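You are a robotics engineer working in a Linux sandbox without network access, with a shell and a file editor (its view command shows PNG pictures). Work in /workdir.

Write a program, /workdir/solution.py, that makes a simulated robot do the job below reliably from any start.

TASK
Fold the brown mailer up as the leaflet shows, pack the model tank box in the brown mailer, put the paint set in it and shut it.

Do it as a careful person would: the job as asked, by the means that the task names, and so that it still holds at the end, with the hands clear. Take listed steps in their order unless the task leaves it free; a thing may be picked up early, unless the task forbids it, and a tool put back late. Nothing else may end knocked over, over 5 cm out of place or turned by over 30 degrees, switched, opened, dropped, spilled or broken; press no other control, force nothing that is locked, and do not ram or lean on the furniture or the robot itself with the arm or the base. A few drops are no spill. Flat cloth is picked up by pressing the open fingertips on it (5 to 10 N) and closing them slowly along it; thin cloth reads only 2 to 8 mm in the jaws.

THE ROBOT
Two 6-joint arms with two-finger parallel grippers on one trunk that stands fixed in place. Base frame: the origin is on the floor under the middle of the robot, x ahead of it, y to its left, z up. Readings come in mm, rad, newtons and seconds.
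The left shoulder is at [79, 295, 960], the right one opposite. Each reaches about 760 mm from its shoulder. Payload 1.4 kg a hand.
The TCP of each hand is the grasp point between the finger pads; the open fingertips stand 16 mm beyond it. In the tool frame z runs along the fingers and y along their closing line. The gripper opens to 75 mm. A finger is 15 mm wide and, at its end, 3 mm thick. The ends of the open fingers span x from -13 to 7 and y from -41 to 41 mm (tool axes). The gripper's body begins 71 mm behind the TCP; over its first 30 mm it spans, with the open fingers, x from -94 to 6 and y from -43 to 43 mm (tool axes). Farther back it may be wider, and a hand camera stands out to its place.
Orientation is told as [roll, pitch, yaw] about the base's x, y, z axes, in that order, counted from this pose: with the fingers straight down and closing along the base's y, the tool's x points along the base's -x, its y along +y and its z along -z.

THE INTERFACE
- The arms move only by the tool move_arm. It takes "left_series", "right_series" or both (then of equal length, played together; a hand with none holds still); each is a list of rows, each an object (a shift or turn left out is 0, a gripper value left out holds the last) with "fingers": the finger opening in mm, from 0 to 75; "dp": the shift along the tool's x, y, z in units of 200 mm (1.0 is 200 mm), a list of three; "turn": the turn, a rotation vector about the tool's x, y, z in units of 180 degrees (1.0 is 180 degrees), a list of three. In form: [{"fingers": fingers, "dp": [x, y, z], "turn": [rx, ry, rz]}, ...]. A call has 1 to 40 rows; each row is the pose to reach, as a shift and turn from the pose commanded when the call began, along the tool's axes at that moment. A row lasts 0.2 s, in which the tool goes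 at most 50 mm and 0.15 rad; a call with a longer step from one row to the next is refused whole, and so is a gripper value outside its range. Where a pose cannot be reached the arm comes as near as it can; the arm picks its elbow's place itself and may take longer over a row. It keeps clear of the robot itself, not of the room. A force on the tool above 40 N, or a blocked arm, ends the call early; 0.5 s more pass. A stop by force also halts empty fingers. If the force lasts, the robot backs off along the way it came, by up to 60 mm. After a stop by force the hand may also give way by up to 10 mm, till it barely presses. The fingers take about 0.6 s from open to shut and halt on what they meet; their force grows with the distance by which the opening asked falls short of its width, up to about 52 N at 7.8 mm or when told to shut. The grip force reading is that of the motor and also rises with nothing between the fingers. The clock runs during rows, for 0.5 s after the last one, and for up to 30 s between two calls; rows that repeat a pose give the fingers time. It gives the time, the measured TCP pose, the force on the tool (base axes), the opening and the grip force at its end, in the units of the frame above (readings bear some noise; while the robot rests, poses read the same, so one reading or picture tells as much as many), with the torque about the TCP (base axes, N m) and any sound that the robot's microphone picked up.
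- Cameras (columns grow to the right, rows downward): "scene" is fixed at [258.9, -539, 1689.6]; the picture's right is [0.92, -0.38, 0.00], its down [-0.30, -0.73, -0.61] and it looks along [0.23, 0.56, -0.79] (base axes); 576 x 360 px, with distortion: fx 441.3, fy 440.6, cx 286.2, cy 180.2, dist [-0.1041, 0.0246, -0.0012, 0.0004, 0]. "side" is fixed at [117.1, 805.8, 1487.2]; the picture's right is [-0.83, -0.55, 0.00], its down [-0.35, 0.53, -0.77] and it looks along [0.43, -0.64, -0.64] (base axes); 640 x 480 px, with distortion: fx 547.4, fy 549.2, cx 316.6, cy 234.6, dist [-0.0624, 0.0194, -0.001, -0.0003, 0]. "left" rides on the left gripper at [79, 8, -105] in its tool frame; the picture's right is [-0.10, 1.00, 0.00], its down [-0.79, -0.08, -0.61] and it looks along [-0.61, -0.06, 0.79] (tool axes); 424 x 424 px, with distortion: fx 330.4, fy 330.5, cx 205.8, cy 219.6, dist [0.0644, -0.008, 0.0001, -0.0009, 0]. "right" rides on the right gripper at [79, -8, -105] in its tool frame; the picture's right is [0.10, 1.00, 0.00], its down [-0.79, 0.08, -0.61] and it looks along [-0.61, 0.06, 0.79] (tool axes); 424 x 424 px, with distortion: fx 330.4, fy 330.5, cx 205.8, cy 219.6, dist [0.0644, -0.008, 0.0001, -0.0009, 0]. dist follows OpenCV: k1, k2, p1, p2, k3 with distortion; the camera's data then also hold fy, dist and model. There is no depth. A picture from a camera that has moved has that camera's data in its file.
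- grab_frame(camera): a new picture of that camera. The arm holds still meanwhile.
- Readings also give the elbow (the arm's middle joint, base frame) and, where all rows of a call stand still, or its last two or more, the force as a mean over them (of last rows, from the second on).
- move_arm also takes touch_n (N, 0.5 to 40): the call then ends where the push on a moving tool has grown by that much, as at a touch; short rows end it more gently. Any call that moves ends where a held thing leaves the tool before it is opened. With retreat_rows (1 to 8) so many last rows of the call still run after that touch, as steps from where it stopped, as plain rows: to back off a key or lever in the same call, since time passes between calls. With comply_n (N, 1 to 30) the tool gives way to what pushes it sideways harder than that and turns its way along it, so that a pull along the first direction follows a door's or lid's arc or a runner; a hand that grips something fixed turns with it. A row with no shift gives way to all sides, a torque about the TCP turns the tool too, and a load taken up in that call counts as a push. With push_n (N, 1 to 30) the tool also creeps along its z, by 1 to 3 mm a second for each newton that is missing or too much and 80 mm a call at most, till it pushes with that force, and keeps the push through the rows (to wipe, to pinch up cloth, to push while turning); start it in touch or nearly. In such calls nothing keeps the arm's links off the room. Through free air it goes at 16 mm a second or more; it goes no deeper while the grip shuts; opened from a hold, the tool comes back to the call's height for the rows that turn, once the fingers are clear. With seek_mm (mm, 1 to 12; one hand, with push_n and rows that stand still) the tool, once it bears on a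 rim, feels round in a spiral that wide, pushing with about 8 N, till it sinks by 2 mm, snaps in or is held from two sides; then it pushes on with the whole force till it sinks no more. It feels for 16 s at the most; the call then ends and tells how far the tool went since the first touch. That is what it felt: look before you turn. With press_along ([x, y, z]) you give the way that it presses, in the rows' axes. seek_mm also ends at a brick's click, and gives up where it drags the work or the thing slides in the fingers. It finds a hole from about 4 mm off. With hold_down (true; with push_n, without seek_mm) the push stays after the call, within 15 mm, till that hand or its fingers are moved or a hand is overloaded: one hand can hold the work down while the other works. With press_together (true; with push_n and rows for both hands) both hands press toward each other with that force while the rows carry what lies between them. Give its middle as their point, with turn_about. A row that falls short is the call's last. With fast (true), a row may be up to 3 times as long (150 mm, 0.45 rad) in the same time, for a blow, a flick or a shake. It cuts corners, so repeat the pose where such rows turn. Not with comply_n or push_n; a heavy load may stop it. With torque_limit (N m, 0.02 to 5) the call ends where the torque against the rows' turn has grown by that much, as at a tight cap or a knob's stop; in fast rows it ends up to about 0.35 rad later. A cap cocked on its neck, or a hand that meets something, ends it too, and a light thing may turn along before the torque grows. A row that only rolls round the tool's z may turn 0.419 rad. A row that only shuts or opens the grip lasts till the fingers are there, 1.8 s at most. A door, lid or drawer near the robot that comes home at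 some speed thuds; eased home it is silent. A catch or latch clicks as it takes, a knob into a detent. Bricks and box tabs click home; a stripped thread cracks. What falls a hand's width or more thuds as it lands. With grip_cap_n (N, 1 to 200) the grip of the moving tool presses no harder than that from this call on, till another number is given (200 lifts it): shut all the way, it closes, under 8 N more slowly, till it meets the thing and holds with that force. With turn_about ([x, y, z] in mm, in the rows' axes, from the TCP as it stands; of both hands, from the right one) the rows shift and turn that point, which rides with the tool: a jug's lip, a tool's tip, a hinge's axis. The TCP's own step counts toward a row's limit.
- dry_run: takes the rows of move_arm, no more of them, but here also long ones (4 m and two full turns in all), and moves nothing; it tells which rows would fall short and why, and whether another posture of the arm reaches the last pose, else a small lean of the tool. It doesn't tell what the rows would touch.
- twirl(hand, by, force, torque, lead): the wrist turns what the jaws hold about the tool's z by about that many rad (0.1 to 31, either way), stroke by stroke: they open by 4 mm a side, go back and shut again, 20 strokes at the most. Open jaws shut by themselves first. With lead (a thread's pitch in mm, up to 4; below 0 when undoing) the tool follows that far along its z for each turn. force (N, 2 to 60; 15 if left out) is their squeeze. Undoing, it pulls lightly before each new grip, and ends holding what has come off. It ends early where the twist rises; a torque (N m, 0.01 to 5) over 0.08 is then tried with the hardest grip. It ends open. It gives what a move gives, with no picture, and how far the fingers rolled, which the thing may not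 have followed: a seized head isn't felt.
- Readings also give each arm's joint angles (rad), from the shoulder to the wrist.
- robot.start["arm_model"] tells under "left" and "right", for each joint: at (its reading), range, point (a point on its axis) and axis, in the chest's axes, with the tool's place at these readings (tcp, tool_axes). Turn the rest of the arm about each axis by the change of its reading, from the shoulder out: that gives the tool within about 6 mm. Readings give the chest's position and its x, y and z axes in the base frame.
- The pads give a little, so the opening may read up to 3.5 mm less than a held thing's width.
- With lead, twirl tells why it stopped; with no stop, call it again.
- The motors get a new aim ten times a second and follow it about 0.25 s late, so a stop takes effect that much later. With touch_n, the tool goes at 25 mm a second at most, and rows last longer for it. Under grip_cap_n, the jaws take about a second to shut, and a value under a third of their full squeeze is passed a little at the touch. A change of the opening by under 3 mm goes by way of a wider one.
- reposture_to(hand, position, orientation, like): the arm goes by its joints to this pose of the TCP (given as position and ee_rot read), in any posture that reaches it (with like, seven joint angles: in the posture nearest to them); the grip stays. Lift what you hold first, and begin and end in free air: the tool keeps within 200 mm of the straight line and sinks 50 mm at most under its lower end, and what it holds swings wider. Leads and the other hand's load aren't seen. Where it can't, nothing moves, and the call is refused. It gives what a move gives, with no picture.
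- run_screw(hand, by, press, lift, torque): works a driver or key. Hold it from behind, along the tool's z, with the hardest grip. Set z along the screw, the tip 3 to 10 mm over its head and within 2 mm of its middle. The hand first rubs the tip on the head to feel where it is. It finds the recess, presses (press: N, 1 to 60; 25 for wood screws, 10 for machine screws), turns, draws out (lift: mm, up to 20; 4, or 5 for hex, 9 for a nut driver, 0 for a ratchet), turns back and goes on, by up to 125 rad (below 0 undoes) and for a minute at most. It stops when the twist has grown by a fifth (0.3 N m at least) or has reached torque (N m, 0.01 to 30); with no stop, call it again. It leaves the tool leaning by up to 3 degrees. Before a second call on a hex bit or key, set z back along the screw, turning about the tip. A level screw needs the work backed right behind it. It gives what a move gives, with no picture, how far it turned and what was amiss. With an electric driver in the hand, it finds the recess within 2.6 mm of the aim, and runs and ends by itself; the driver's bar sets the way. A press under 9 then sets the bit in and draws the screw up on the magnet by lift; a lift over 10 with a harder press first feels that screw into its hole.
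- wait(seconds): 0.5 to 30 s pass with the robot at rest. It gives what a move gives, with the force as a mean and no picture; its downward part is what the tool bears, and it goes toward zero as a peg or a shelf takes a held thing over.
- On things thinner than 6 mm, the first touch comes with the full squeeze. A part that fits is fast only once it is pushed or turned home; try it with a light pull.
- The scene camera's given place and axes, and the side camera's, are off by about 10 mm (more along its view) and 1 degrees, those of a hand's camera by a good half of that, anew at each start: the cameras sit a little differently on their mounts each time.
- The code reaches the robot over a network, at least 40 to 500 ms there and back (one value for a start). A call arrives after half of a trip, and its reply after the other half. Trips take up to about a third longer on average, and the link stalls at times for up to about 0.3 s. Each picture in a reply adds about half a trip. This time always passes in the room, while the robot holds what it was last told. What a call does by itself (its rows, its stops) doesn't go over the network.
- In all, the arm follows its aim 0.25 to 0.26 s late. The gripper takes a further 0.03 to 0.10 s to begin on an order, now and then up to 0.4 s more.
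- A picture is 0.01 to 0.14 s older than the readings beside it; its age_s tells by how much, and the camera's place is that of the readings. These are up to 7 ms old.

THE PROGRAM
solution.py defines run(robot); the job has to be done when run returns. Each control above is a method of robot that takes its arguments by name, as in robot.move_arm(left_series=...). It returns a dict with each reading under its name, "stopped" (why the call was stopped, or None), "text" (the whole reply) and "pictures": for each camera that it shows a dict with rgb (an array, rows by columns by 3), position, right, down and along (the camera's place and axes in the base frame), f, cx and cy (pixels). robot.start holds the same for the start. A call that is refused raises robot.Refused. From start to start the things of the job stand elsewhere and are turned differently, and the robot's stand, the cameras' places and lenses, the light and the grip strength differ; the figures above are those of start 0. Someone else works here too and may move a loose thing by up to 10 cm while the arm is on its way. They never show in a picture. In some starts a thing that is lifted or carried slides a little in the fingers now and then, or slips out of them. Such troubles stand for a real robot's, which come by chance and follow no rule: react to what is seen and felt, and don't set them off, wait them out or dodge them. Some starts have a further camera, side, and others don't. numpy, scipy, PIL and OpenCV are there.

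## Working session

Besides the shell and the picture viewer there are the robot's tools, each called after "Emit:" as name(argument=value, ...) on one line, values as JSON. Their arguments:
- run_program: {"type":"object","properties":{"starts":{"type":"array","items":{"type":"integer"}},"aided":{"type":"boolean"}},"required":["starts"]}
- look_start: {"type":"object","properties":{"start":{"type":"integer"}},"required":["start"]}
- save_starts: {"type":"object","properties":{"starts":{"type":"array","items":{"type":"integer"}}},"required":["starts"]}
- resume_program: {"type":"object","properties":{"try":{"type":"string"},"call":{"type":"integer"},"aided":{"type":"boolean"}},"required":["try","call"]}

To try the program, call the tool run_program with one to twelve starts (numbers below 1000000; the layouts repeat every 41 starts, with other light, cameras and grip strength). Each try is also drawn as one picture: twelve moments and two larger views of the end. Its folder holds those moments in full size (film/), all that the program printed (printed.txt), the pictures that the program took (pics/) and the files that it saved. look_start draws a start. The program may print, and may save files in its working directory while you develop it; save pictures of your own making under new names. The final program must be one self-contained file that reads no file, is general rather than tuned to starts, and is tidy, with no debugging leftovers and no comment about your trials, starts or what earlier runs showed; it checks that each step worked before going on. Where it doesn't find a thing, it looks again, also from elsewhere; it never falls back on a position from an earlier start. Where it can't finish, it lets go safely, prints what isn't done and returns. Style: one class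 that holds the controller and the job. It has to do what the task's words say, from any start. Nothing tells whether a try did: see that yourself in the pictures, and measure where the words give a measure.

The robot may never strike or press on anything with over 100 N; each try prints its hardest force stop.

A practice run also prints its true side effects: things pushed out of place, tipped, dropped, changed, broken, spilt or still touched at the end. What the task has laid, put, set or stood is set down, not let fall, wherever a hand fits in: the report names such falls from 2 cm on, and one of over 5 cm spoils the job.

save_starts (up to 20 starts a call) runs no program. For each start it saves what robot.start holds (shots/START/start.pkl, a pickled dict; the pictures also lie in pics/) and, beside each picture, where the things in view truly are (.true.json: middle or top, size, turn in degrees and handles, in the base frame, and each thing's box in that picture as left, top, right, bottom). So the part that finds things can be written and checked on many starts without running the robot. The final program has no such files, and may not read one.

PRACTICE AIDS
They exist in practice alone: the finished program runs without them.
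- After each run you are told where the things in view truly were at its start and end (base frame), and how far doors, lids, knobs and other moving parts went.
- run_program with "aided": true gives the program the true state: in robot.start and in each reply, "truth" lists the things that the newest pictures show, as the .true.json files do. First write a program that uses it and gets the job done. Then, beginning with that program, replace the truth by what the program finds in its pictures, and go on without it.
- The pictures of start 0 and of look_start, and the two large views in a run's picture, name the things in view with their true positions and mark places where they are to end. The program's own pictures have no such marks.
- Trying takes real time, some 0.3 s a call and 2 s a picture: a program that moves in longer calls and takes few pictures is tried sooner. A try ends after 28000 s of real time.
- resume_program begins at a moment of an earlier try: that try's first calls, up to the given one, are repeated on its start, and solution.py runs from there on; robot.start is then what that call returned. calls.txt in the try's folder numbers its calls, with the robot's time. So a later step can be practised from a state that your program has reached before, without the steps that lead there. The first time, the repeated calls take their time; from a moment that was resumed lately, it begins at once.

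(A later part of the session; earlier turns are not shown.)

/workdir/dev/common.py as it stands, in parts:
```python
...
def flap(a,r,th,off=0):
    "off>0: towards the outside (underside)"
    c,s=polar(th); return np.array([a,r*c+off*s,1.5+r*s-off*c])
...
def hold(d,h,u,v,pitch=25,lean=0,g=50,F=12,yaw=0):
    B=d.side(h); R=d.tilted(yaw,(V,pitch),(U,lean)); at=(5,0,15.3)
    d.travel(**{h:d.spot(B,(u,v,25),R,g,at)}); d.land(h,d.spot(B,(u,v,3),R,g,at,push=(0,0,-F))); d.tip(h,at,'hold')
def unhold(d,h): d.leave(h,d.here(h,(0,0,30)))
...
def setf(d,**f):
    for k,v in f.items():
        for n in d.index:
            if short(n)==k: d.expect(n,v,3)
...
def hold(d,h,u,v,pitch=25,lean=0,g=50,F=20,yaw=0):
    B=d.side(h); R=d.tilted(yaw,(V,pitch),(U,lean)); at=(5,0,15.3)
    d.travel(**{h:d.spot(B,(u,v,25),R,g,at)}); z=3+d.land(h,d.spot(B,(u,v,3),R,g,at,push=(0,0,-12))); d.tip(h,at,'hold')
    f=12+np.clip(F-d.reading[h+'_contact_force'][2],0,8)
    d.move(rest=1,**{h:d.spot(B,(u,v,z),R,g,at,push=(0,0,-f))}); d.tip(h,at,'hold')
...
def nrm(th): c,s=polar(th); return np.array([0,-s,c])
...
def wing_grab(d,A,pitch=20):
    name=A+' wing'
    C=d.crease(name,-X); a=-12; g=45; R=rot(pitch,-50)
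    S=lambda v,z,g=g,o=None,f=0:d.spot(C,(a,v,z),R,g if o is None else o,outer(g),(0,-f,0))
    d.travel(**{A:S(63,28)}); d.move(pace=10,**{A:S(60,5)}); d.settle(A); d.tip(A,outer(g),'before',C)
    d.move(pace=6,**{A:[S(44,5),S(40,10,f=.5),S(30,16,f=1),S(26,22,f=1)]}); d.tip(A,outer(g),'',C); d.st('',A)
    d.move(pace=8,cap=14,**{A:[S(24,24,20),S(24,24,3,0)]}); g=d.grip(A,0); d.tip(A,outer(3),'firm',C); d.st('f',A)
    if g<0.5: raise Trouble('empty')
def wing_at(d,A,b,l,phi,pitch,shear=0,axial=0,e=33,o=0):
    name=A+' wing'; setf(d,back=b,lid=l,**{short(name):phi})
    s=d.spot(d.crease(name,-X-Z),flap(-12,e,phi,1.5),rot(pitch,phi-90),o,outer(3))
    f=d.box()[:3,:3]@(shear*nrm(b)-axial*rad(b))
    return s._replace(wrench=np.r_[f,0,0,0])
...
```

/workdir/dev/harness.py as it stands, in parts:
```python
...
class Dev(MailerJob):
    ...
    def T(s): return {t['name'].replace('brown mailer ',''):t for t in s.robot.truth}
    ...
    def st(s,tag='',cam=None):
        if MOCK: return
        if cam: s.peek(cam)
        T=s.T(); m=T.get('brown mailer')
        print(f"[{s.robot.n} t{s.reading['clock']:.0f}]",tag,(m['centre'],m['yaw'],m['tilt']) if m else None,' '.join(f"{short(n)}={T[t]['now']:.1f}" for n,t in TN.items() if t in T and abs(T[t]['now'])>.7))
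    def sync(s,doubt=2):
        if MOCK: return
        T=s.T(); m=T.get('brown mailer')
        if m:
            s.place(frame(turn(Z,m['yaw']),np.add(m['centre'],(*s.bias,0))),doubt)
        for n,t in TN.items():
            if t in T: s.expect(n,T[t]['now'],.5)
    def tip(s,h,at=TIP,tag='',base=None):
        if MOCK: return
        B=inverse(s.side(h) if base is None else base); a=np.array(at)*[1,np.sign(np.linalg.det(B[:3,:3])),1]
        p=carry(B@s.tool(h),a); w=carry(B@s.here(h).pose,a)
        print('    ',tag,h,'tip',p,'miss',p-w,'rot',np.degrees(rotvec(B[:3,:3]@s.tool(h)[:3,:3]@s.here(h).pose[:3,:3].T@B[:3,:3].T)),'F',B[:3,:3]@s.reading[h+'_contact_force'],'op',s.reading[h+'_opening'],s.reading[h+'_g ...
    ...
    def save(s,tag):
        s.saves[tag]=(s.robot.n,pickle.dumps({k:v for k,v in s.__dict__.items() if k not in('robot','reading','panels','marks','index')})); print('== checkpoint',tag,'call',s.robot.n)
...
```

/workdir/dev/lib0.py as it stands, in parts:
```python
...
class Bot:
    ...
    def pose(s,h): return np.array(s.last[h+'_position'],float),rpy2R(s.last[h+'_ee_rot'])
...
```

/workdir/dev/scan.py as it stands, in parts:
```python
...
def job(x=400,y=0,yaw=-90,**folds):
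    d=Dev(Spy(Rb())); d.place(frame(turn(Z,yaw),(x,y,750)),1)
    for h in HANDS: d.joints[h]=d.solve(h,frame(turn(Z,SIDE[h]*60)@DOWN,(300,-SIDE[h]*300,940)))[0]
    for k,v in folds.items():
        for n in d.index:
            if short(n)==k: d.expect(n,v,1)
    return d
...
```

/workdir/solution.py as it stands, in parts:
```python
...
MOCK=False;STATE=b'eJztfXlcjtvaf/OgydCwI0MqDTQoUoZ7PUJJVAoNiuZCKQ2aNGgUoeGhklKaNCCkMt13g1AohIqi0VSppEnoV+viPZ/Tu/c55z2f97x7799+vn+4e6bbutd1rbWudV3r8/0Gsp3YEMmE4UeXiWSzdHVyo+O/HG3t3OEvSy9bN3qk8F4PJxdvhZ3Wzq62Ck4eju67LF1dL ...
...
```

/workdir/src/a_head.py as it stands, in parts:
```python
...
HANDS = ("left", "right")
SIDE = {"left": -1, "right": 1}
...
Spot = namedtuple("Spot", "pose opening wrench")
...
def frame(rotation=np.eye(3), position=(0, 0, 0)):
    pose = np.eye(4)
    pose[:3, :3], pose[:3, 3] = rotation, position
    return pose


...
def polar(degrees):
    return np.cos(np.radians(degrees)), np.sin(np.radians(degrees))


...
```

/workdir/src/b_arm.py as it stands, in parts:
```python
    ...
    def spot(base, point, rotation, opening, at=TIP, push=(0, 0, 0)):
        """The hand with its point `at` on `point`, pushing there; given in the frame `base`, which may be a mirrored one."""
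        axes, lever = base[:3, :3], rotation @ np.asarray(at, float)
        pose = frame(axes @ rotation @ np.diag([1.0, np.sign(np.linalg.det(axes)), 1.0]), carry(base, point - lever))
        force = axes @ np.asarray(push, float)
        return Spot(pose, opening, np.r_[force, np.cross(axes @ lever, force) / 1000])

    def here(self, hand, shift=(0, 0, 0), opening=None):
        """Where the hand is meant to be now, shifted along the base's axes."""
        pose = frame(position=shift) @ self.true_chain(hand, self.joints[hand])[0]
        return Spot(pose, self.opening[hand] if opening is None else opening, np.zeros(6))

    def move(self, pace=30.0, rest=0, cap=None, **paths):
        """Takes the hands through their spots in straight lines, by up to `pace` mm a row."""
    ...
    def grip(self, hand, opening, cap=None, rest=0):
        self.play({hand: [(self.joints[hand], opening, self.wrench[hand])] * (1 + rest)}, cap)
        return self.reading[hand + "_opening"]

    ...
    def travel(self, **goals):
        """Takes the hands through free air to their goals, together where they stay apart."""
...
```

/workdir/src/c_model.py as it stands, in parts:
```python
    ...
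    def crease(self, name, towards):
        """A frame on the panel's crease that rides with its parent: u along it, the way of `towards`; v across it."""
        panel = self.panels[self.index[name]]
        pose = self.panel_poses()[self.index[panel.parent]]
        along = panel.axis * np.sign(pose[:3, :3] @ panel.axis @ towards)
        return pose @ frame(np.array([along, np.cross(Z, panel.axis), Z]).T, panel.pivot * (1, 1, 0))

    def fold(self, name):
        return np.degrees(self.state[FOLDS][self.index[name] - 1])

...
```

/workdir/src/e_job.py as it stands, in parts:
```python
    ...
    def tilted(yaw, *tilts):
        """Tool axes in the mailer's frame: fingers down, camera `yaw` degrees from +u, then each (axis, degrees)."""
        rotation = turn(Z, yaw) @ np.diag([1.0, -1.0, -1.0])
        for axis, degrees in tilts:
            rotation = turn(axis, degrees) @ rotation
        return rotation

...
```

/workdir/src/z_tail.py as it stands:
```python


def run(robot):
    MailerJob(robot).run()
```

```bash
cd /workdir && cat dev/harness.py dev/common.py dev/s13.py dev/s14.py dev/s15.py dev/go.sh dev/mk.py dev/mock.py dev/scan.py dev/p.sh
```

```text
import pickle,base64,zlib,time,traceback,sys
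np.set_printoptions(precision=1,suppress=True,linewidth=220)
TN={'front':'front wall','back':'back wall','lid':'lid','tuck':'tuck flap'}
for _h in HANDS: TN.update({f'{_h} {a}':f'{_h} {b}' for a,b in(('front ear','front ear'),('back ear','back ear'),('outer','outer wall'),('top','wall top'),('inner','inner wall'),('wing','lid wing'))})
def short(n): return ''.join(w[0] for w in n.split()) if ' ' in n else n
READ=[]
class Spy:
    def __init__(s,robot,n=0): s.r=robot; s.n=n; s.start=robot.start; s.Refused=robot.Refused; s.truth=robot.start.get('truth',[])
    def __getattr__(s,k):
        def f(**kw):
            r=getattr(s.r,k)(**kw); s.n+=1; s.truth=r.get('truth',s.truth); READ.append((s.n,k,{a:b for a,b in r.items() if a not in('pictures','truth','text')}))
            for l in r['text'].split('\n'):
                if k!='grab_frame' and k!='dry_run' and (not l.startswith(('left_','right_','chest','clock','stopped: no','stopped: None')) and 'joints allow' not in l and 'stops so far' not in l and l.strip()): print('  TXT',s.n,l[:300])
            return r
        return f
class Dev(MailerJob):
    log=[]; saves={}; bias=(2,2.5)
    def T(s): return {t['name'].replace('brown mailer ',''):t for t in s.robot.truth}
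    def peek(s,cam='side'):
        if MOCK: return
        s.snap(cam)
    def st(s,tag='',cam=None):
        if MOCK: return
        if cam: s.peek(cam)
        T=s.T(); m=T.get('brown mailer')
        print(f"[{s.robot.n} t{s.reading['clock']:.0f}]",tag,(m['centre'],m['yaw'],m['tilt']) if m else None,' '.join(f"{short(n)}={T[t]['now']:.1f}" for n,t in TN.items() if t in T and abs(T[t]['now'])>.7))
    def sync(s,doubt=2):
        if MOCK: return
        T=s.T(); m=T.get('brown mailer')
        if m:
            s.place(frame(turn(Z,m['yaw']),np.add(m['centre'],(*s.bias,0))),doubt)
        for n,t in TN.items():
            if t in T: s.expect(n,T[t]['now'],.5)
    def tip(s,h,at=TIP,tag='',base=None):
        if MOCK: return
        B=inverse(s.side(h) if base is None else base); a=np.array(at)*[1,np.sign(np.linalg.det(B[:3,:3])),1]
        p=carry(B@s.tool(h),a); w=carry(B@s.here(h).pose,a)
        print('    ',tag,h,'tip',p,'miss',p-w,'rot',np.degrees(rotvec(B[:3,:3]@s.tool(h)[:3,:3]@s.here(h).pose[:3,:3].T@B[:3,:3].T)),'F',B[:3,:3]@s.reading[h+'_contact_force'],'op',s.reading[h+'_opening'],s.reading[h+'_grip_force'])
    def snap(s,camera):
        shot=MailerJob.snap(s,camera); r=s.reading
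        s.log.append(dict(n=s.robot.n,camera=camera,shot={k:v for k,v in shot.items() if k in('camera','pose','rgb','focal','centre','dist','joints','opening')},truth=s.robot.truth,state=s.state.copy(),spread=s.spread.copy(),opening=dict(s.opening),joints=dict(s.joints),where=[f.name for f in traceback.extract_stack()[-5:-1]]))
        return shot
    def resync(s):
        if MOCK: return
        for h in HANDS:
            P=s.aim[h]
            if P[2,3]>900 and not s.wrench[h].any():
                s.reading=s.robot.reposture_to(hand=h,position=P[:3,3].tolist(),orientation=Rotation.from_matrix(P[:3,:3]@DOWN).as_euler('xyz').tolist()); print('resync',h,s.read_pose(h)[:3,3]-P[:3,3])
    def save(s,tag):
        s.saves[tag]=(s.robot.n,pickle.dumps({k:v for k,v in s.__dict__.items() if k not in('robot','reading','panels','marks','index')})); print('== checkpoint',tag,'call',s.robot.n)
def run(robot):
    d=Dev(Spy(robot)); t=time.time()
    if STATE: d.__dict__.update(pickle.loads(zlib.decompress(base64.b64decode(STATE)))); d.robot.n=CALL; d.resync()
    try: script(d)
    except Trouble as e: print('TROUBLE',e); print(''.join(traceback.format_tb(e.__traceback__)[1:4])); d.st('at trouble')
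    finally:
        if not MOCK: pickle.dump(d.saves,open('saves.pkl','wb')); pickle.dump(READ,open('read.pkl','wb')); pickle.dump((d.log,robot.start.get('arm_model')),open('log.pkl','wb')); print('real s',round(time.time()-t))
def inner(g): return (5,g/2,15.3)
def outer(g): return (5,-g/2,15.3)
def flap(a,r,th,off=0):
    "off>0: towards the outside (underside)"
    c,s=polar(th); return np.array([a,r*c+off*s,1.5+r*s-off*c])
def rot(pitch,roll): return MailerJob.tilted(0,(V,pitch),(U,roll))
def pinch(d,h,C,a,length,pitch,roll,cap=10,F=12,r0=-3,back=13,tag=''):
    g0=length+back; g=min(75,g0+7); p=np.array([a,-back,3.]); at=inner(g)
    d.travel(**{h:d.spot(C,p+[0,0,20],rot(pitch,r0),g,at)}); d.settle(h)
    p[2]+=d.land(h,d.spot(C,p,rot(pitch,r0),g,at,push=(0,0,-F))); d.tip(h,at,f'press {p[2]:.1f}',C)
    d.move(cap=cap,**{h:d.spot(C,p,rot(pitch,r0),g0-15,inner(g0-2),push=(0,0,-F))})
    g=d.grip(h,g0-15); d.tip(h,inner(g),'shut',C)
    if MOCK: g=g0-2
    d.move(**{h:d.spot(C,p,rot(pitch,roll),g0-15,inner(g),push=(0,0,-F))}); d.tip(h,inner(d.reading[h+'_opening']),'rolled',C); d.st('rolled',h)
    d.grip(h,75); d.leave(h,d.here(h,(0,0,30))); d.st('pinched '+tag,h)
def hold(d,h,u,v,pitch=25,lean=0,g=50,F=12,yaw=0):
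    B=d.side(h); R=d.tilted(yaw,(V,pitch),(U,lean)); at=(5,0,15.3)
    d.travel(**{h:d.spot(B,(u,v,25),R,g,at)}); d.land(h,d.spot(B,(u,v,3),R,g,at,push=(0,0,-F))); d.tip(h,at,'hold')
def unhold(d,h): d.leave(h,d.here(h,(0,0,30)))
def fork(d,h,C,a,length,a0,pitch,angle,depth=20,g=40):
    R=rot(pitch,angle-90); c,s=polar(angle); e=flap(a,length,a0,1.5)
    d0=min(depth,(e[2]-6)/s); P=lambda th,dd:flap(a,length,th,1.5)-dd*np.array([0,c,s])
    d.travel(**{h:d.spot(C,P(a0,d0)+[0,d0*c+10,20],R,g,outer(g))})
    d.move(pace=10,**{h:d.spot(C,P(a0,d0)+[0,d0*c+10,0],R,g,outer(g))}); d.settle(h); d.tip(h,outer(g),'before',C)
    d.move(pace=6,**{h:d.spot(C,P(a0,d0),R,g,outer(g))}); d.settle(h); d.tip(h,outer(g),'under',C); d.st('under',h)
    gs=lambda th:3+d0*np.tan(np.radians(min(60,angle-th)))
    d.move(pace=8,cap=15,rest=2,**{h:[d.spot(C,P(a0,d0),R,gs(a0),outer(gs(a0)))]+[d.spot(C,P(th,d0),R,0,outer(gs(th))) for th in np.linspace(a0,angle,4)]}); d.tip(h,outer(3),'forked',C); d.st('forked',h)
    g=d.grip(h,0,cap=200); d.tip(h,outer(3),'firm',C)
    if g<0.5: raise Trouble('empty')
def setf(d,**f):
    for k,v in f.items():
        for n in d.index:
            if short(n)==k: d.expect(n,v,3)
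def follow(d,h,name,steps,push=(0,0,0),**kw):
    "the hand stays fixed on the panel while the folds change"
    rel=inverse(d.panel_poses()[d.index[name]])@d.here(h).pose; path=[]
    for f in steps:
        setf(d,**f); path.append(Spot(d.panel_poses()[d.index[name]]@rel,d.opening[h],np.r_[push,0,0,0]))
    d.move(**{h:path},**kw)
X,Y=U,V
def hold(d,h,u,v,pitch=25,lean=0,g=50,F=20,yaw=0):
    B=d.side(h); R=d.tilted(yaw,(V,pitch),(U,lean)); at=(5,0,15.3)
    d.travel(**{h:d.spot(B,(u,v,25),R,g,at)}); z=3+d.land(h,d.spot(B,(u,v,3),R,g,at,push=(0,0,-12))); d.tip(h,at,'hold')
    f=12+np.clip(F-d.reading[h+'_contact_force'][2],0,8)
    d.move(rest=1,**{h:d.spot(B,(u,v,z),R,g,at,push=(0,0,-f))}); d.tip(h,at,'hold')
def insist(d,h,C,p,R,g,at,F,n=3,tol=2,top=12):
    F=np.array(F,float)
    for k in range(n):
        d.move(pace=8,rest=1,**{h:d.spot(C,p,R,g,at,F)})
        a=np.array(at)*[1,np.sign(np.linalg.det(C[:3,:3])),1]; miss=carry(inverse(C)@d.tool(h),a)-p; d.tip(h,at,f'insist {F}',C)
        e=unit(F); m=miss@e
        if m>-tol: break
        F=e*min(top,np.linalg.norm(F)-0.35*m)
def nrm(th): c,s=polar(th); return np.array([0,-s,c])
def rad(th): c,s=polar(th); return np.array([0,c,s])
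def raise_wall(d,h,C,a,a0,end,pitch=20,lean=18,g=45,L=60.3,T=5):
    R=rot(pitch,-lean); top=90-lean; e=flap(a,L,a0,1.5); at=outer(g)
    d0=min(14,(e[2]-4)/polar(top)[1]); P=lambda th,dd:flap(a,L,th,1.5)-dd*rad(top)
    d.travel(**{h:d.spot(C,P(a0,d0)+[0,10,22],R,g,at)}); d.move(pace=10,**{h:d.spot(C,P(a0,d0)+[0,7,0],R,g,at)}); d.settle(h); d.tip(h,at,'before',C)
    path=[d.spot(C,P(a0,d0),R,g,at,-3*rad(a0))]
    for th in np.linspace(a0,top,7)[1:]:
        path.append(d.spot(C,P(th,np.interp(th,(30,top),(d0,14))),R,g,at,T*min(1,(th-a0)/30)*nrm(th)-np.interp(th,(30,60),(3,0))*rad(th)))
    d.move(pace=8,**{h:path}); d.tip(h,at,'arc',C); d.st('arc',h)
    r=L-14; T=T*L/r
    d.move(pace=8,**{h:[d.spot(C,flap(a,r,th,1.5),R,g,at,T*nrm(th)) for th in np.linspace(top,end,5)[1:]]})
    insist(d,h,C,flap(a,r,end,1.5),R,g,at,T*nrm(end)); d.st('end',h)
    d.move(pace=10,**{h:[d.spot(C,flap(a,r,th,1.5),R,g,at) for th in (end-15,end-35)]+[d.spot(C,flap(a,r,end-35,1.5)+30*rad(top),R,g,at)]}); d.st('free',h)
def give(d,h,p):
    "mm per N at the point"
    tool,axes,points=d.chain(h,d.joints[h]); J=np.cross(axes,p-points).T
    return J@np.diag(1/STIFFNESS)@J.T/1000
def tipin(d,h,C,at): return carry(inverse(C)@d.tool(h),np.array(at)*[1,np.sign(np.linalg.det(C[:3,:3])),1])
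def bend(d,h,C,pts,ns,R,g,at,F=0,dF=None,top=12,more=2,tol=2.5,log=None):
    "through pts pushing along ns, closed loop on force"
    pts=list(pts); ns=list(ns); dF=list(dF if dF is not None else np.zeros(len(pts))); N=len(pts); out=[]
    for k in range(N+more):
        j=min(k,N-1); n=ns[j]; F=F+(dF[k] if k<N else 0)
        d.move(pace=10,**{h:d.spot(C,pts[j],R[j] if isinstance(R,list) else R,g,at,F*n)})
        miss=tipin(d,h,C,at)-pts[j]; w=C[:3,:3]@n; c=w@give(d,h,carry(C,pts[j]))@w; lag=-miss@n
        out.append(f"{F:.1f}N {miss}")
        if log and not MOCK: d.st(out[-1],log)
        if k>=N-1 and lag<tol: break
        F=float(np.clip(F+lag/c,0,top))
    if not MOCK and not log: print('     bend',' | '.join(out))
    return F
def face(d,C,name,u,v,z=0,**f):
    "point (flat coords; z=0 outside) and inward normal in frame C, at these folds"
    st,sp=d.state.copy(),d.spread.copy(); setf(d,**f); P=inverse(C)@d.panel_poses()[d.index[name]]; d.state,d.spread=st,sp
    return carry(P,(u*(-1 if name.startswith('left') else 1),v,z)),P[:3,2]
def ear(d,h,which,end=110,lean=0):
    B=d.side(h); name=f'{h} {which} ear'; k=short(name); w=-1 if which=='front' else 1
    R=d.tilted(0,(V,45),(U,lean)); at=(3,0,15); es=[0,25,50,75,95,end]
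    P=[face(d,B,name,121,w*84,-3,**{k:e}) for e in es]
    p0=P[0][0]+[0,w*30,0]
    d.travel(**{h:d.spot(B,p0+[15,0,40],R,0,at)}); d.move(pace=12,**{h:d.spot(B,p0,R,0,at)}); d.settle(h)
    F=bend(d,h,B,[p for p,n in P],[n for p,n in P],R,0,at,dF=[0,.5,.2,.2,.2,.2],top=4,log=h)
    d.move(pace=12,**{h:[d.spot(B,P[3][0],R,0,at),d.spot(B,P[3][0]+[45,0,30],R,0,at)]}); d.st('free',h)
def side(d,h,v=10,pitch=12):
    C=d.crease(h+' outer',-X); c=h[0]; name=h+' inner'; a0=d.fold(name)+d.fold(h+' top')
    F=lambda o,t,i,r:face(d,C,name,156.1+r,v,0,**{c+'o':o,c+'t':t,c+'i':i})
    at=lambda g:(2,g/2+2,15.3); S=lambda p,axis,g,f=(0,0,0),o=None:d.spot(C,p,rot(pitch,axis-90),g if o is None else o,at(g),f)
    e=F(0,0,a0,60)[0]; p=e.copy(); p[2]=7.5
    d.travel(**{h:S(p+[0,12,22],40,0)}); d.move(pace=10,**{h:S(p+[0,10,0],40,0)}); d.settle(h); d.tip(h,at(0),'before',C)
    d.move(pace=8,**{h:S(p+[0,-12,0],40,0)}); d.tip(h,at(0),'under',C); d.st('under',h)
    W=[(15,6,6+a0),(40,11,11+a0),(65,16,16+a0),(86,22,22+a0),(88,40,38),(88,55,45)]
    for o,t,i in W:
        A=o+t+i; axis=np.clip(A-30,40,90); p,n=F(o,t,i,42)
        if A<53: p=F(o,t,i,60)[0]-20*rad(53)
        g=0 if A<160 else 70
        d.move(pace=15,**{h:S(p,axis,g,.7*n)}); d.tip(h,at(g),f'{o,t,i}',C); d.st('',h)
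    for o,t,i in [(88,65,60),(90,75,72),(90,85,82)]:
        p,n=F(o,t,i,45); g=min(70,1.5-p[1]-2)
        d.move(pace=10,**{h:S(p,90,g)}); d.tip(h,at(g),f'{o,t,i}',C); d.st('',h)
    return C,S,at

def hold(d,h,u,v,pitch=25,lean=0,g=50,F=10,yaw=0):
    B=d.side(h); R=d.tilted(yaw,(V,pitch),(U,lean)); at=(5,0,15.3)
    d.travel(**{h:d.spot(B,(u,v,25),R,g,at)}); z=3+d.land(h,d.spot(B,(u,v,3),R,g,at,push=(0,0,-F))); d.tip(h,at,'hold')
def ear(d,h,which,end=116,lean=0,a=21,e=41):
    B=d.side(h); name=f'{h} {which} ear'; k=short(name); w=-1 if which=='front' else 1; w0=d.fold(which)
    R=d.tilted(0,(V,45),(U,lean)); at=(3,0,15); es=[0,15,35,55,75,95,end]
    P=[face(d,B,name,85+e,w*(51.5+a),-3,**{k:x,which:w0+10*min(1,x/20)*polar(x)[0]}) for x in es]
    p0=P[0][0]+[0,w*18,0]
    d.travel(**{h:d.spot(B,p0+[15,0,40],R,0,at)}); d.move(pace=12,**{h:d.spot(B,p0,R,0,at)}); d.settle(h)
    for x,(p,n) in zip(es,P):
        d.move(pace=10,**{h:d.spot(B,p,R,0,at,1.4*min(1,x/20)*n)})
        if x in(35,75,end): d.tip(h,at,f'ear {x}'); d.st('',h)
    d.move(pace=12,**{h:[d.spot(B,P[4][0],R,0,at),d.spot(B,P[3][0]+[25,0,0],R,0,at),d.spot(B,P[3][0]+[45,0,30],R,0,at)]}); d.st('free',h)
def wing_lift(d,A,end=85,pitch=20):
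    name=A+' wing'; k=short(name)
    C=d.crease(name,-X); a=-12; g=45; R=rot(pitch,-50)
    S=lambda v,z,g=g,o=None,f=0:d.spot(C,(a,v,z),R,g if o is None else o,outer(g),(0,-f,0))
    d.travel(**{A:S(63,28)}); d.move(pace=10,**{A:S(60,5)}); d.settle(A); d.tip(A,outer(g),'before',C)
    d.move(pace=6,**{A:[S(44,5),S(40,10,f=.5),S(30,16,f=1),S(26,22,f=1)]}); d.tip(A,outer(g),'',C); d.st('',A)
    d.move(pace=8,cap=14,**{A:[S(24,24,20),S(24,24,3,0)]}); g=d.grip(A,0); d.tip(A,outer(3),'firm',C); d.st('f',A)
    if g<0.5: raise Trouble('empty')
    def W(b,l,e=33,o=0):
        setf(d,back=b,lid=l,**{k:42}); return d.spot(d.crease(name,-X-Z),flap(a,e,42,1.5),rot(pitch-.65*b,-48),o,outer(3))
    for bs in ((10,20,30,40),(50,60,70,end)):
        d.move(pace=15,**{A:[W(b,min(b/4,6)) for b in bs]}); d.st('up','side'); d.tip(A)
    d.move(pace=15,**{A:[W(end-15,3),W(.55*end,0)]}); d.st('down','side')
    d.grip(A,30); d.move(**{A:Spot(d.here(A).pose@frame(position=(0,0,-45)),30,np.zeros(6))}); d.st('free','side')
def rod(d,A,end=133,s=50):
    B=d.side(A); R=d.tilted(-90,(V,62)); at=(0,0,0); b0=d.fold('back')
    bs=np.linspace(b0,end,8); P=[face(d,B,'lid',77,112.4+s,-8,back=b,lid=min(15,(b-b0)/2)) for b in bs]
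    p0=P[0][0]-14*P[0][1]
    d.travel(**{A:d.spot(B,p0+[85,0,30],R,0,at)}); d.move(pace=15,**{A:[d.spot(B,p0+[40,0,5],R,0,at),d.spot(B,p0,R,0,at)]}); d.st('behind',A)
    for k,(p,n) in enumerate(P):
        d.move(pace=15,**{A:d.spot(B,p,R,0,at,1.2*min(1,k/2)*n)})
        if k%2: d.tip(A,at,f'rod {bs[k]:.0f}'); d.st('',A)
    Q=[face(d,B,'lid',77,112.4+s,-8,back=b,lid=l)[0] for b,l in ((115,10),(95,5),(75,0),(62,0))]
    d.move(pace=15,**{A:[d.spot(B,p,R,0,at) for p in Q]+[d.spot(B,Q[-1]+[80,10,30],R,0,at)]}); d.st('free','side')
def front_over(d,h,end=157,a=36,r=50,log=True):
    C=d.crease('front',-SIDE[h]*Y); R=rot(25,-12); g=45; at=outer(g); w=d.fold('front')
    P=lambda th,off=1.5:flap(a,r,th,off)
    d.travel(**{h:d.spot(C,P(w,9)+[0,0,30],R,g,at)}); d.move(pace=10,**{h:d.spot(C,P(w,6),R,g,at)}); d.settle(h)
    ff=lambda th:.075*(th-max(w,.575*th))+max(0,th-136)*.5
    for ths in ((90,105,118,130),(137,144),(148,),(152,)):
        d.move(pace=10,**{h:[d.spot(C,P(th),R,g,at,ff(th)*nrm(th)) for th in ths]}); d.tip(h,at,f'{ths[-1]}',C); d.st('')
    f=ff(152)
    for k in range(4):
        if MOCK or d.T()['front wall']['now']>end-1.5: break
        f+=2.5; d.move(pace=10,**{h:d.spot(C,P(152),R,g,at,f*nrm(152))}); d.tip(h,at,f'ff {f:.1f}',C); d.st('')
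    d.move(pace=10,**{h:[d.spot(C,P(th),R,g,at,max(0,.075*(th-95)+max(0,th-140)*.5)*nrm(th)) for th in (145,138,130,115,100,85)]+[d.spot(C,P(82)+[0,0,35],R,g,at)]}); d.st('free',h)
def wing_grab(d,A,pitch=20):
    name=A+' wing'
    C=d.crease(name,-X); a=-12; g=45; R=rot(pitch,-50)
    S=lambda v,z,g=g,o=None,f=0:d.spot(C,(a,v,z),R,g if o is None else o,outer(g),(0,-f,0))
    d.travel(**{A:S(63,28)}); d.move(pace=10,**{A:S(60,5)}); d.settle(A); d.tip(A,outer(g),'before',C)
    d.move(pace=6,**{A:[S(44,5),S(40,10,f=.5),S(30,16,f=1),S(26,22,f=1)]}); d.tip(A,outer(g),'',C); d.st('',A)
    d.move(pace=8,cap=14,**{A:[S(24,24,20),S(24,24,3,0)]}); g=d.grip(A,0); d.tip(A,outer(3),'firm',C); d.st('f',A)
    if g<0.5: raise Trouble('empty')
def wing_at(d,A,b,l,phi,pitch,shear=0,axial=0,e=33,o=0):
    name=A+' wing'; setf(d,back=b,lid=l,**{short(name):phi})
    s=d.spot(d.crease(name,-X-Z),flap(-12,e,phi,1.5),rot(pitch,phi-90),o,outer(3))
    f=d.box()[:3,:3]@(shear*nrm(b)-axial*rad(b))
    return s._replace(wrench=np.r_[f,0,0,0])
def ear2(d,h,which,r=20,pitch=45,lean=2,last=8):
    C=d.crease(which,-SIDE[h]*Y); w=d.fold(which); e=40
    def S(phi,dn=0,da=0,r=r,g=None,f=0):
        c,s=polar(phi); n=e*s-(5 if c>0 else 1.5)*c+dn; g=g or (max(10,min(46,n+16)) if phi<=90 else n+4)
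        F=f*(c*nrm(w)-s*U)
        return d.spot(C,flap(85+e*c+4*s+da,r,w,-n),rot(pitch,w-90-lean*max(0,c)),g,inner(g),F)
    n0=-12+45*polar(min(0,d.fold(f'{h} {which} ear')))[1]; d.travel(**{h:S(0,n0,12,r+30)}); d.move(pace=12,**{h:S(0,n0)}); d.settle(h)
    for ph in ((0,15,30),(50,70),(90,110,125)):
        d.move(pace=10,**{h:[S(p,f=1.2*min(1,p/20)) for p in ph]}); d.st(f'ear {ph[-1]}'); d.tip(h)
    O=lambda a,g,r=r:d.spot(C,flap(a,r,w,3),rot(pitch,w-90),g,outer(g))
    d.move(pace=10,rest=4,**{h:[O(62,28),O(58,last)]}); d.st('pinched'); d.tip(h)
    d.move(pace=15,**{h:[O(58,50),O(58,60,r+15),O(80,60,r+60)]}); d.st('free',h)
def zforce(b,l,extra=0,rl=60):
    Mb=max(80*min(1,b/25),1.5*b)+max(0,b-135)*25+25*polar(b)[0]; Ml=np.sign(l)*min(3.5*abs(l),max(75,1.35*abs(l)))+12*polar(b+l)[0]
    sh=(Mb-Ml)/61+extra
    # axial force that relieves the pads
    c,s=polar(l); ax=np.clip((sh*c-Ml/rl)/max(1e-3,-s),0,5)*min(1,max(0,-l)/15) if l<0 else 0
    return sh,ax
def script(d):
    A,B='right','left'; h=A; d.st('',B); d.sync()
    if MOCK: setf(d,front=81,ri=12,rw=11)
    hold(d,B,58,30,pitch=35,g=24,F=10)
    front_over(d,A,154); d.sync()
    if MOCK: setf(d,front=88,rfe=-18)
    d.save('o2')
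    ear2(d,A,'front'); d.sync()
    if MOCK: setf(d,rfe=94)
    d.save('e1')
    C,S,at=side(d,A)
    p=np.array([-12,-10,28.])
    for g in (16,13,11,9):
        d.move(pace=10,rest=3,**{h:S(p,90,g)}); d.tip(h,at(g),f'pinch {g}',C); d.st('',h)
    d.save('p1')
    d.grip(h,25,rest=2); d.st('open',h); d.leave(h,d.here(h,(0,0,70))); d.st('up',h); d.save('p2')
def script(d):
    A,B='right','left'; h=A
    keep=d.joints[B],d.aim[B],d.wrench[B]
    C=d.crease(h+' outer',-X); at=lambda g:(2,g/2+2,15.3); S=lambda p,axis,g,f=(0,0,0),o=None:d.spot(C,p,rot(12,axis-90),g if o is None else o,at(g),f)
    p=np.array([-12,-10,28.])
    try: d.move(pace=10,rest=6,cap=200,**{h:S(p,90,9,o=0)})
    except Trouble as e:
        d.tip(B); d.joints[B],d.aim[B],d.wrench[B]=keep
    d.tip(h,at(9),'pinch',C); d.st('')
    d.move(rest=4,cap=4,**{h:S(p,90,9,o=0)}); d.tip(h,at(9),'cap4',C); d.st('')
    for z in (22,14,6):
        p[2]=z; d.move(pace=4,rest=1,**{h:S(p,90,9,o=0)}); d.tip(h,at(9),f'z{z}',C); d.st('')
    d.leave(h); d.grip(h,30,rest=2); d.st('open',h)
    d.leave(h,d.here(h,(0,0,80))); d.grip(h,0,rest=3,cap=200)
    for f in (0,8,16):
        d.move(pace=8,rest=1,**{h:d.spot(C,(0,-4.5,65),rot(12,0),0,(2,0,15.3),(0,0,-f))}); d.tip(h,(2,0,15.3),f'top {f}',C); d.st('')
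    d.leave(h,d.here(h,(0,0,40))); d.st('up',h); d.save('p2')
def script(d):
    A,B='right','left'; d.st('',B); d.sync()
    if MOCK: setf(d,ri=12,rw=11)
    hold(d,B,58,-27,pitch=35,lean=-8,g=30,F=12)
    wing_grab(d,A); d.grip(A,0,rest=2); d.save('g')
    d.move(pace=15,**{A:[wing_at(d,A,b,min(b/4,5),42-b*.25,20-.65*b,min(1,b/20)*1.0,0) for b in (10,20,30,40,50,60)]}); d.st('up','side'); d.tip(A)
    d.grip(A,0,cap=200,rest=2); extra=0; n=d.box()[:3,:3]
    for b,l in ((72,-4),(85,-17),(100,-32),(115,-47),(130,-62),(142,-74),(152,-84)):
        sh,ax=zforce(b,l,extra); s=wing_at(d,A,b,l,26,-24,sh,ax)
        d.move(pace=10,**{A:s}); d.st(f'{b} {l} sh{sh:.1f} ax{ax:.1f}','side' if b in(115,152) else None); d.tip(A)
        w=n@nrm(b); lag=-(d.tool(A)[:3,3]-s.pose[:3,3])@w; extra=float(np.clip(extra+.6*lag/(w@give(d,A,s.pose[:3,3])@w),-1,3))
    d.move(pace=10,**{A:[wing_at(d,A,b,l,26,p,sh,ax) for b,l,p,sh,ax in ((138,-74,-22,4,2),(120,-66,-20,2.5,2),(100,-54,-15,1,1),(88,-48,-10,0,0))]}); d.st('back','side'); d.tip(A)
    d.grip(A,30,rest=2); d.move(**{A:Spot(d.here(A).pose@frame(position=(0,0,-45)),30,np.zeros(6))}); d.st('free','side'); d.park(A); d.sync(); d.save('z')
cd /workdir; python dev/mk.py "$@" && python dev/mock.py | grep -E "TROUB|Error|File|room-|room1?[0-9] |ARM-|ARM1?[0-9] |J.:[0-9] |table-|table[0-9] |BODY"
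"mk.py script [run tag] -> solution.py"
import sys,glob,pickle,zlib,base64
src=''.join(open(f).read() for f in sorted(glob.glob('/workdir/src/[a-y]_*.py')))
if sys.argv[1]=='final': open('/workdir/solution.py','w').write(src+open('/workdir/src/z_tail.py').read()); sys.exit()
st='STATE=None;CALL=0'
if len(sys.argv)>2:
    d=glob.glob(f'/workdir/runs/{sys.argv[2]}*')[0]; n,b=pickle.load(open(d+'/saves.pkl','rb'))[sys.argv[3]]; st=f"STATE={base64.b64encode(zlib.compress(b))!r};CALL={n}"; print('resume',d,n)
open('/workdir/solution.py','w').write(src+'\nMOCK=False;'+st+'\n'+open('/workdir/dev/harness.py').read()+open('/workdir/dev/common.py').read()+open(f'/workdir/dev/{sys.argv[1]}.py').read())
"offline dry run of solution.py with perfect arms: prints margins per call"
import sys,pickle,numpy as np,traceback
G={}; exec(compile(open('/workdir/solution.py').read().replace('MOCK=False','MOCK=True'),'solution.py','exec'),G); globals().update({k:v for k,v in G.items() if not k.startswith('__')})
class Rb:
    class Refused(Exception): pass
    start=pickle.load(open('/workdir/shots/6/start.pkl','rb'))
def play(s,tracks,cap=None):
    N=len(next(iter(tracks.values()))); best={}; rep=[]
    for k in range(N):
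        for h,t in tracks.items(): s.joints[h],s.opening[h],s.wrench[h]=t[k]
        for h in tracks:
            q=s.joints[h]; b=s.balls(h,q,s.opening[h]); g=s.gaps(h,q,s.opening[h]); e=s.arms[h]['range']; m=np.degrees(np.minimum(q-e[:,0],e[:,1]-q)); cg=s.card_gaps(b); nf=len(s.hull(h,0))-27
            B=best.setdefault(h,dict(j=np.full(6,999.),g=np.full(4,999.),c=np.full(17,999.),cb=np.full(17,999.),t=999))
            B['j']=np.minimum(B['j'],m); B['g']=np.minimum(B['g'],g); B['c']=np.minimum(B['c'],cg); B['cb']=np.minimum(B['cb'],s.card_gaps(b[nf:])); B['t']=min(B['t'],(b[nf:,2]-b[nf:,3]).min()-750)
    f=[x for x in traceback.extract_stack() if x.filename=='solution.py' and x.name not in('move','travel','grip','run','park')][-1]
    for h,B in best.items():
        j=B['j'].argmin(); nm=lambda c,t:','.join(f"{short(s.panels[i].name)}:{c[i]:.0f}" for i in np.argsort(c)[:4] if c[i]<t)
        print(f"{f.name}:{f.lineno} {h[0]} n{N} J{JOINTS[j]+1}:{B['j'][j]:.0f}",f"room{B['g'][2]:.0f}"*int(B['g'][2]<40),f"ARM{B['g'][3]:.0f}"*int(B['g'][3]<40),f"bodytable{B['t']:.0f}"*int(B['t']<25),'fing',nm(B['c'],6),'| BODY '+nm(B['cb'],14) if B['cb'].min()<14 else '')
    s.reading=dict(s.reading); s.rows=getattr(s,'rows',0)+N+4
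    for h in HANDS: s.reading[h+'_opening']=max(3,s.opening[h])
Dev.play=play; Dev.settle=lambda s,*h:None; Dev.read_joints=lambda s,h:s.joints[h] if hasattr(s,'joints') and h in s.joints else MailerJob.read_joints(s,h)
Dev.snap=lambda s,c:None; Dev.fit=lambda s,*a,**k:200; Dev.learn_fingertips=lambda s,*a:None; Dev.look=lambda s,*a,**k:True
if __name__=='__main__': G['run'](Rb())
import sys; sys.argv=['x']
exec(open('/workdir/dev/mock.py').read().split("if __name__")[0])
def job(x=400,y=0,yaw=-90,**folds):
    d=Dev(Spy(Rb())); d.place(frame(turn(Z,yaw),(x,y,750)),1)
    for h in HANDS: d.joints[h]=d.solve(h,frame(turn(Z,SIDE[h]*60)@DOWN,(300,-SIDE[h]*300,940)))[0]
    for k,v in folds.items():
        for n in d.index:
            if short(n)==k: d.expect(n,v,1)
    return d
def chk(d,h,s,cards=False):
    q,m=d.solve(h,s.pose); e=d.arms[h]['range']; mm=np.degrees(np.minimum(q-e[:,0],e[:,1]-q)); b=d.balls(h,q,s.opening); nf=len(d.hull(h,0))-27
    if m==-1: return 'NOIK'
    r=d.room_gap(b); t=(b[nf:,2]-b[nf:,3]).min()-750; cb=d.card_gaps(b[nf:])
    return f"J{JOINTS[mm.argmin()]+1}:{mm.min():.0f}"+f" room{r:.0f}"*int(r<40)+f" tab{t:.0f}"*int(t<25)+(f" {short(d.panels[cb.argmin()].name)}{cb.min():.0f}"*int(cb.min()<15))
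cat /workdir/runs/$1*/printed.txt | cut -c1-200 | sed 's/(\[[0-9., -]*\], [-0-9.]*, 0)//; s/np.float64//'
```

View /workdir/start0/pics/000_side.png

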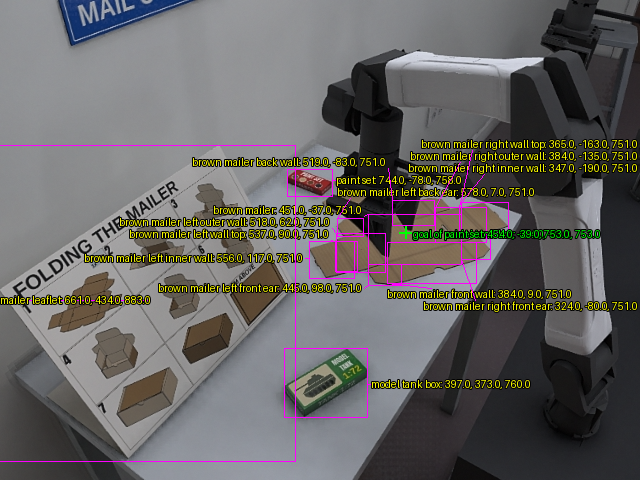

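```bash
cd /workdir && ls runs | tail -20; ls runs/052*/ runs/052*/film runs/052*/pics | head -60; sh dev/p.sh 045
```

```text
034_start6
035_start6
036_start6
037_start6
038_start6
039_start6
040_start6
041_start6
042_start6
043_start6
044_start6
045_start6
046_start6
047_start6
048_start6
049_start6
050_start6
051_start6
052_start6
053_start6
runs/052_start6/:
calls.txt
film
film.png
log.pkl
pics
printed.txt
read.pkl
saves.pkl
solution.py

runs/052_start6/film:
00_377s.png
01_377s.png
02_377s.png
03_398s.png
04_398s.png
05_398s.png
06_398s.png
07_398s.png
08_398s.png
09_398s.png
10_398s.png
11_398s.png

runs/052_start6/pics:
326_right.json
326_right.png
334_right.json
334_right.png
342_right.json
342_right.png
resync left [ 0.5 -1.2  0.6]
resync right [ 1.8  0.9 -1.7]
[206 t287]   front=75.4 li=5.4 rfe=-0.9 ri=12.2
     hold left tip [50.7 -2.7  2.4] miss [ 0.7 -2.7 -1.6] rot [-0.3 -0.3 -0.1] F [-0.2  2.1 10.9] op 60.0 0.1
     before right tip [-11.5  59.4   4.9] miss [ 0.5 -0.6 -0.2] rot [ 0.  -0.2 -0. ] F [ 2.9  1.2 -0.3] op 44.8 0.0
      right tip [-11.   30.3  15.1] miss [ 1.   4.3 -6.9] rot [ 0.9 -0.6 -0.5] F [-0.1  1.7 -2. ] op 45.2 1.0
[215 t303]   front=75.3 li=5.4 lw=11.3 rw=26.1
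     firm right tip [-10.5  25.   21.8] miss [ 1.5  1.  -2.2] rot [-0.2  0.1  0.4] F [-1.8  0.6 -0.1] op 2.2 40.8
[218 t306] f  front=75.3 li=5.4 lw=11.3 rw=38.9
[220 t308] up  front=75.3 back=33.6 lid=7.9 li=5.4 lw=11.3 rw=42.8
      right tip [102.9 125.9  94.7] miss [ 1.7 -1.5 -7.3] rot [-1.2 -0.5 -1. ] F [-0.4  3.2 -2.9] op 2.9 15.0
[222 t312] up ([399.0, -14.0, 756.0], -99.0, 3) front=75.3 back=71.8 lid=8.0 lo=2.7 li=5.4 lw=11.3 rw=45.1
      right tip [101.6  42.4 129.4] miss [2.1 6.8 4. ] rot [ 0.   1.4 -2.2] F [-0.9  5.  -1.3] op 4.2 16.9
[224 t314] down  front=75.3 back=39.2 lid=5.5 tuck=-1.2 lo=0.9 li=5.4 lw=11.3 rw=42.5
[227 t316] free  front=75.3 back=30.3 lo=0.9 li=5.4 lw=11.3 rfe=-0.8 rw=22.3
== checkpoint b1 call 227
[229 t318]   front=75.3 back=30.3 lo=0.9 li=5.4 lw=11.3 rfe=-0.8 rw=22.3
     hold left tip [157.1  -0.    2.7] miss [ 1.1 -0.  -1.4] rot [ 0.1 -0.2 -0. ] F [ 0.7  1.9 11.2] op 75.0 0.0
== checkpoint b2 call 232
[235 t330] behind  back=30.6 tuck=-1.2 li=5.4 lw=11.3 rw=24.5
     rod 45 right tip [ 77.1 132.1  75.4] miss [ 0.1 -0.6 -2.9] rot [-0.2 -0.1 -0.1] F [-0.   6.6 -2.3] op 0.0 0.1
[238 t332]  ([400.0, -14.0, 762.0], -99.0, 5) back=40.8 lid=0.8 tuck=-1.2 lo=2.0 li=5.4 lw=11.3 rw=28.3
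     rod 74 right tip [ 78.8  81.2 107.6] miss [ 1.8  3.2 -2.4] rot [ 1.  -0.4 -0.5] F [ 0.6  5.7 -1.3] op 0.0 0.0
[241 t335]  ([397.0, -13.0, 770.0], -100.0, 8) back=67.9 lid=1.4 lo=2.4 li=5.4 lw=11.3 rw=24.0
     rod 104 right tip [ 85.8  38.7 110.1] miss [ 8.8 17.2  1. ] rot [ 3.2 -0.7 -2.4] F [ 4.2  5.7 -0.2] op 0.0 0.1
[244 t337]  ([384.0, -14.0, 767.0], -105.0, 7) back=85.6 lid=1.3 lo=2.7 li=3.9 lw=-13.4 rw=23.5
     rod 133 right tip [ 77.3 -22.3  78. ] miss [ 0.3  5.1 -2.6] rot [ 0.9 -0.6 -0.8] F [0.6 2.5 0.9] op 0.0 0.0
[247 t339]   back=126.2 lid=2.4 lbe=-1.0 lt=-2.1 li=2.0 lw=-8.0 rfe=-0.8 rw=22.8
[249 t344] free  front=75.1 back=59.6 lid=1.1 tuck=-1.1 lbe=-1.0 lt=-2.0 li=2.0 lw=-8.0 rw=22.8
[253 t353]   lbe=-1.0 lt=-1.4 li=4.6 rfe=-0.8 ri=12.2 rw=22.8
== checkpoint b3 call 253
real s 128
```

```bash
cd /workdir && cat >> dev/common.py <<'EOF'
def back_lift(d,A,B,end=85):
    hold(d,B,50,-2,pitch=35,lean=5,g=56,F=12)
    wing_grab(d,A); d.grip(A,0,rest=2)
    for bs in ((10,20,30,40),(50,60,70,end)):
        d.move(pace=15,**{A:[wing_at(d,A,b,min(b/4,6),42,20-.65*b,min(1,b/20)*1.0,0) for b in bs]}); d.st('up','side'); d.tip(A)
    r=.55*end-8
    d.move(pace=15,**{A:[wing_at(d,A,b,l,p,20-.65*b,f) for b,l,p,f in((end-15,3,38,.6),(r,0,30,0))]}); d.st('down','side')
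    d.grip(A,30,rest=2,cap=200); d.move(**{A:Spot(d.here(A).pose@frame(position=(0,0,-45)),30,np.zeros(6))}); d.st('free','side')
def back_over(d,A,end=153):
    C=d.crease('back',-SIDE[A]*Y); R=lambda p:d.tilted(-90,(V,p)); at=(7,0,15); b0=d.fold('back')
    S=lambda b,r,p,f=0,a=62,off=1.5:d.spot(C,flap(a,r,b,off),R(p),0,at,f*nrm(b))
    lo=lambda b,f=0,off=0,a=62:S(b,111,62,f,a,2+8*max(0,polar(b)[0])+off)
    d.travel(**{A:lo(b0,0,14,147)._replace(pose=frame(position=30*Z)@lo(b0,0,14,147).pose)}); d.move(pace=15,**{A:[lo(b0,0,10,102),lo(b0,0,14)]}); d.st('behind',A)
    d.move(pace=15,**{A:[lo(b,min(1,(b-b0)/20)) for b in np.linspace(b0,85,5)]}); d.st('85','side'); d.tip(A,at,'',C)
    for rows in (((96,100,62,1.3),(107,88,58,1.6)),((118,72,50,2.2),(128,56,42,3)),((137,50,38,4.5),(144,50,35,8)),((148,50,35,10),),((152,50,35,12),)):
        d.move(pace=10,**{A:[S(*r) for r in rows]}); d.st(str(rows[-1]),'side'); d.tip(A,at,'',C)
    f=12
    for k in range(3):
        if MOCK or d.T()['back wall']['now']>end-1.5: break
        f+=2.5; d.move(pace=10,**{A:S(152,50,35,f)}); d.st(f'ff {f}','side'); d.tip(A,at,'',C)
    d.move(pace=10,**{A:[S(*r) for r in((146,50,35,6),(138,52,38,2.5),(125,58,45,1.5),(110,66,54,.8),(95,72,62,0),(80,75,62,0))]+[S(80,85,62,0,150,10)]}); d.st('free','side')
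EOF
python - <<'EOF'
import sys
sys.argv=['x']
exec(open('/workdir/dev/scan.py').read())
d=job()
for h in HANDS: print(d.crease('back',-SIDE[h]*Y).round(1), d.crease('front',-SIDE[h]*Y).round(1))
EOF
```

```text
[[ -0.    1.    0.  451.5]
 [  1.    0.    0.    0. ]
 [  0.    0.    1.  750. ]
 [  0.    0.    0.    1. ]] [[ -0.   -1.    0.  348.5]
 [  1.   -0.    0.   -0. ]
 [  0.    0.    1.  750. ]
 [  0.    0.    0.    1. ]]
[[  0.    1.    0.  451.5]
 [ -1.    0.    0.    0. ]
 [  0.    0.    1.  750. ]
 [  0.    0.    0.    1. ]] [[  0.   -1.    0.  348.5]
 [ -1.   -0.    0.   -0. ]
 [  0.    0.    1.  750. ]
 [  0.    0.    0.    1. ]]
```

```bash
cd /workdir && cat > dev/s16.py <<'EOF'
def script(d):
    A,B='right','left'; unhold(d,B); d.st('',B); d.sync()
    if MOCK: setf(d,front=88,rfe=-29,lfe=-29,ri=12,rw=11)
    back_lift(d,A,B); d.sync()
    if MOCK: setf(d,back=35,lid=0,rw=23)
    unhold(d,B); hold(d,B,178,0,pitch=40,g=75,F=11); d.st('held',B); d.sync(); d.save('b1')
    back_over(d,A); d.sync(); d.save('b2')
EOF
python dev/mk.py s16 049 o2 && python dev/mock.py
```

```text
resume /workdir/runs/049_start6 238
leave:211 l n6 J7:54  ARM39  fing base:1 
hold:815 l n4 J7:55  ARM33  fing  
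land:204 l n5 J7:57  ARM38  fing front:-4,lfe:-3,base:-2 | BODY front:13
land:206 l n3 J7:57    fing front:-4,lfe:-3,base:-2 | BODY front:13
wing_grab:866 r n16 J6:44    fing  
wing_grab:866 r n3 J6:44    fing  
wing_grab:867 r n9 J6:44    fing rw:-4 
wing_grab:868 r n4 J6:46    fing  
wing_grab:868 r n1 J6:46    fing  
back_lift:895 r n3 J6:46    fing  
back_lift:897 r n8 J6:46    fing rw:-2 
back_lift:897 r n9 J4:37    fing rw:-2 
back_lift:899 r n9 J6:31    fing rw:-2 
back_lift:900 r n3 J6:31    fing  
back_lift:900 r n2 J6:28    fing  
leave:211 l n6 J7:57    fing front:-4,lfe:-3,base:-2 | BODY front:13
hold:815 l n9 J7:33    fing front:6 
land:204 l n5 J7:33   bodytable18 fing li:-1 
land:206 l n3 J7:33   bodytable18 fing li:-1 
== checkpoint b1 call 238
back_over:905 r n15 J6:24    fing  
back_over:905 r n7 J6:24    fing rw:1 | BODY rw:12
back_over:906 r n9 J6:26    fing rw:-9,lid:-4 | BODY rw:10
back_over:908 r n6 J6:27    fing  
back_over:908 r n5 J6:34    fing  
back_over:908 r n2 J6:51    fing  
back_over:908 r n1 J6:54    fing  
back_over:908 r n1 J6:54    fing  
back_over:913 r n19 J6:24    fing rw:2 
== checkpoint b2 call 238
```

```bash
cd /workdir && sed -i 's/hold(d,B,50,-2,pitch=35,lean=5,g=56,F=12)/hold(d,B,48,5,pitch=30,lean=0,g=54,F=12)/' dev/common.py && python dev/mk.py s16 049 o2 && python dev/mock.py | grep -E "^(hold|land|back_lift)"
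```

```text
resume /workdir/runs/049_start6 238
hold:815 l n2 J5:57  ARM23  fing  
land:204 l n5 J7:58  ARM25  fing base:-1 
land:206 l n3 J7:58  ARM30  fing base:-1 
back_lift:895 r n3 J6:46    fing  
back_lift:897 r n8 J6:46    fing rw:-2 
back_lift:897 r n9 J4:37    fing rw:-2 
back_lift:899 r n9 J6:31    fing rw:-2 
back_lift:900 r n3 J6:31    fing  
back_lift:900 r n2 J6:28    fing  
hold:815 l n9 J7:33    fing  
land:204 l n5 J7:33   bodytable18 fing li:-1 
land:206 l n3 J7:33   bodytable18 fing li:-1 
```

```bash
cd /workdir && sed -i "s/unhold(d,B); d.st('',B); d.sync()/d.park(A); unhold(d,B); d.st('',B); d.sync()/" dev/s16.py && sh dev/go.sh s16 049 o2; ls -d runs/049*
```

```text
resume /workdir/runs/049_start6 238
back_over:905 r n7 J6:24    fing rw:1 | BODY rw:12
back_over:906 r n9 J6:26    fing rw:-9,lid:-4 | BODY rw:10
runs/049_start6
```

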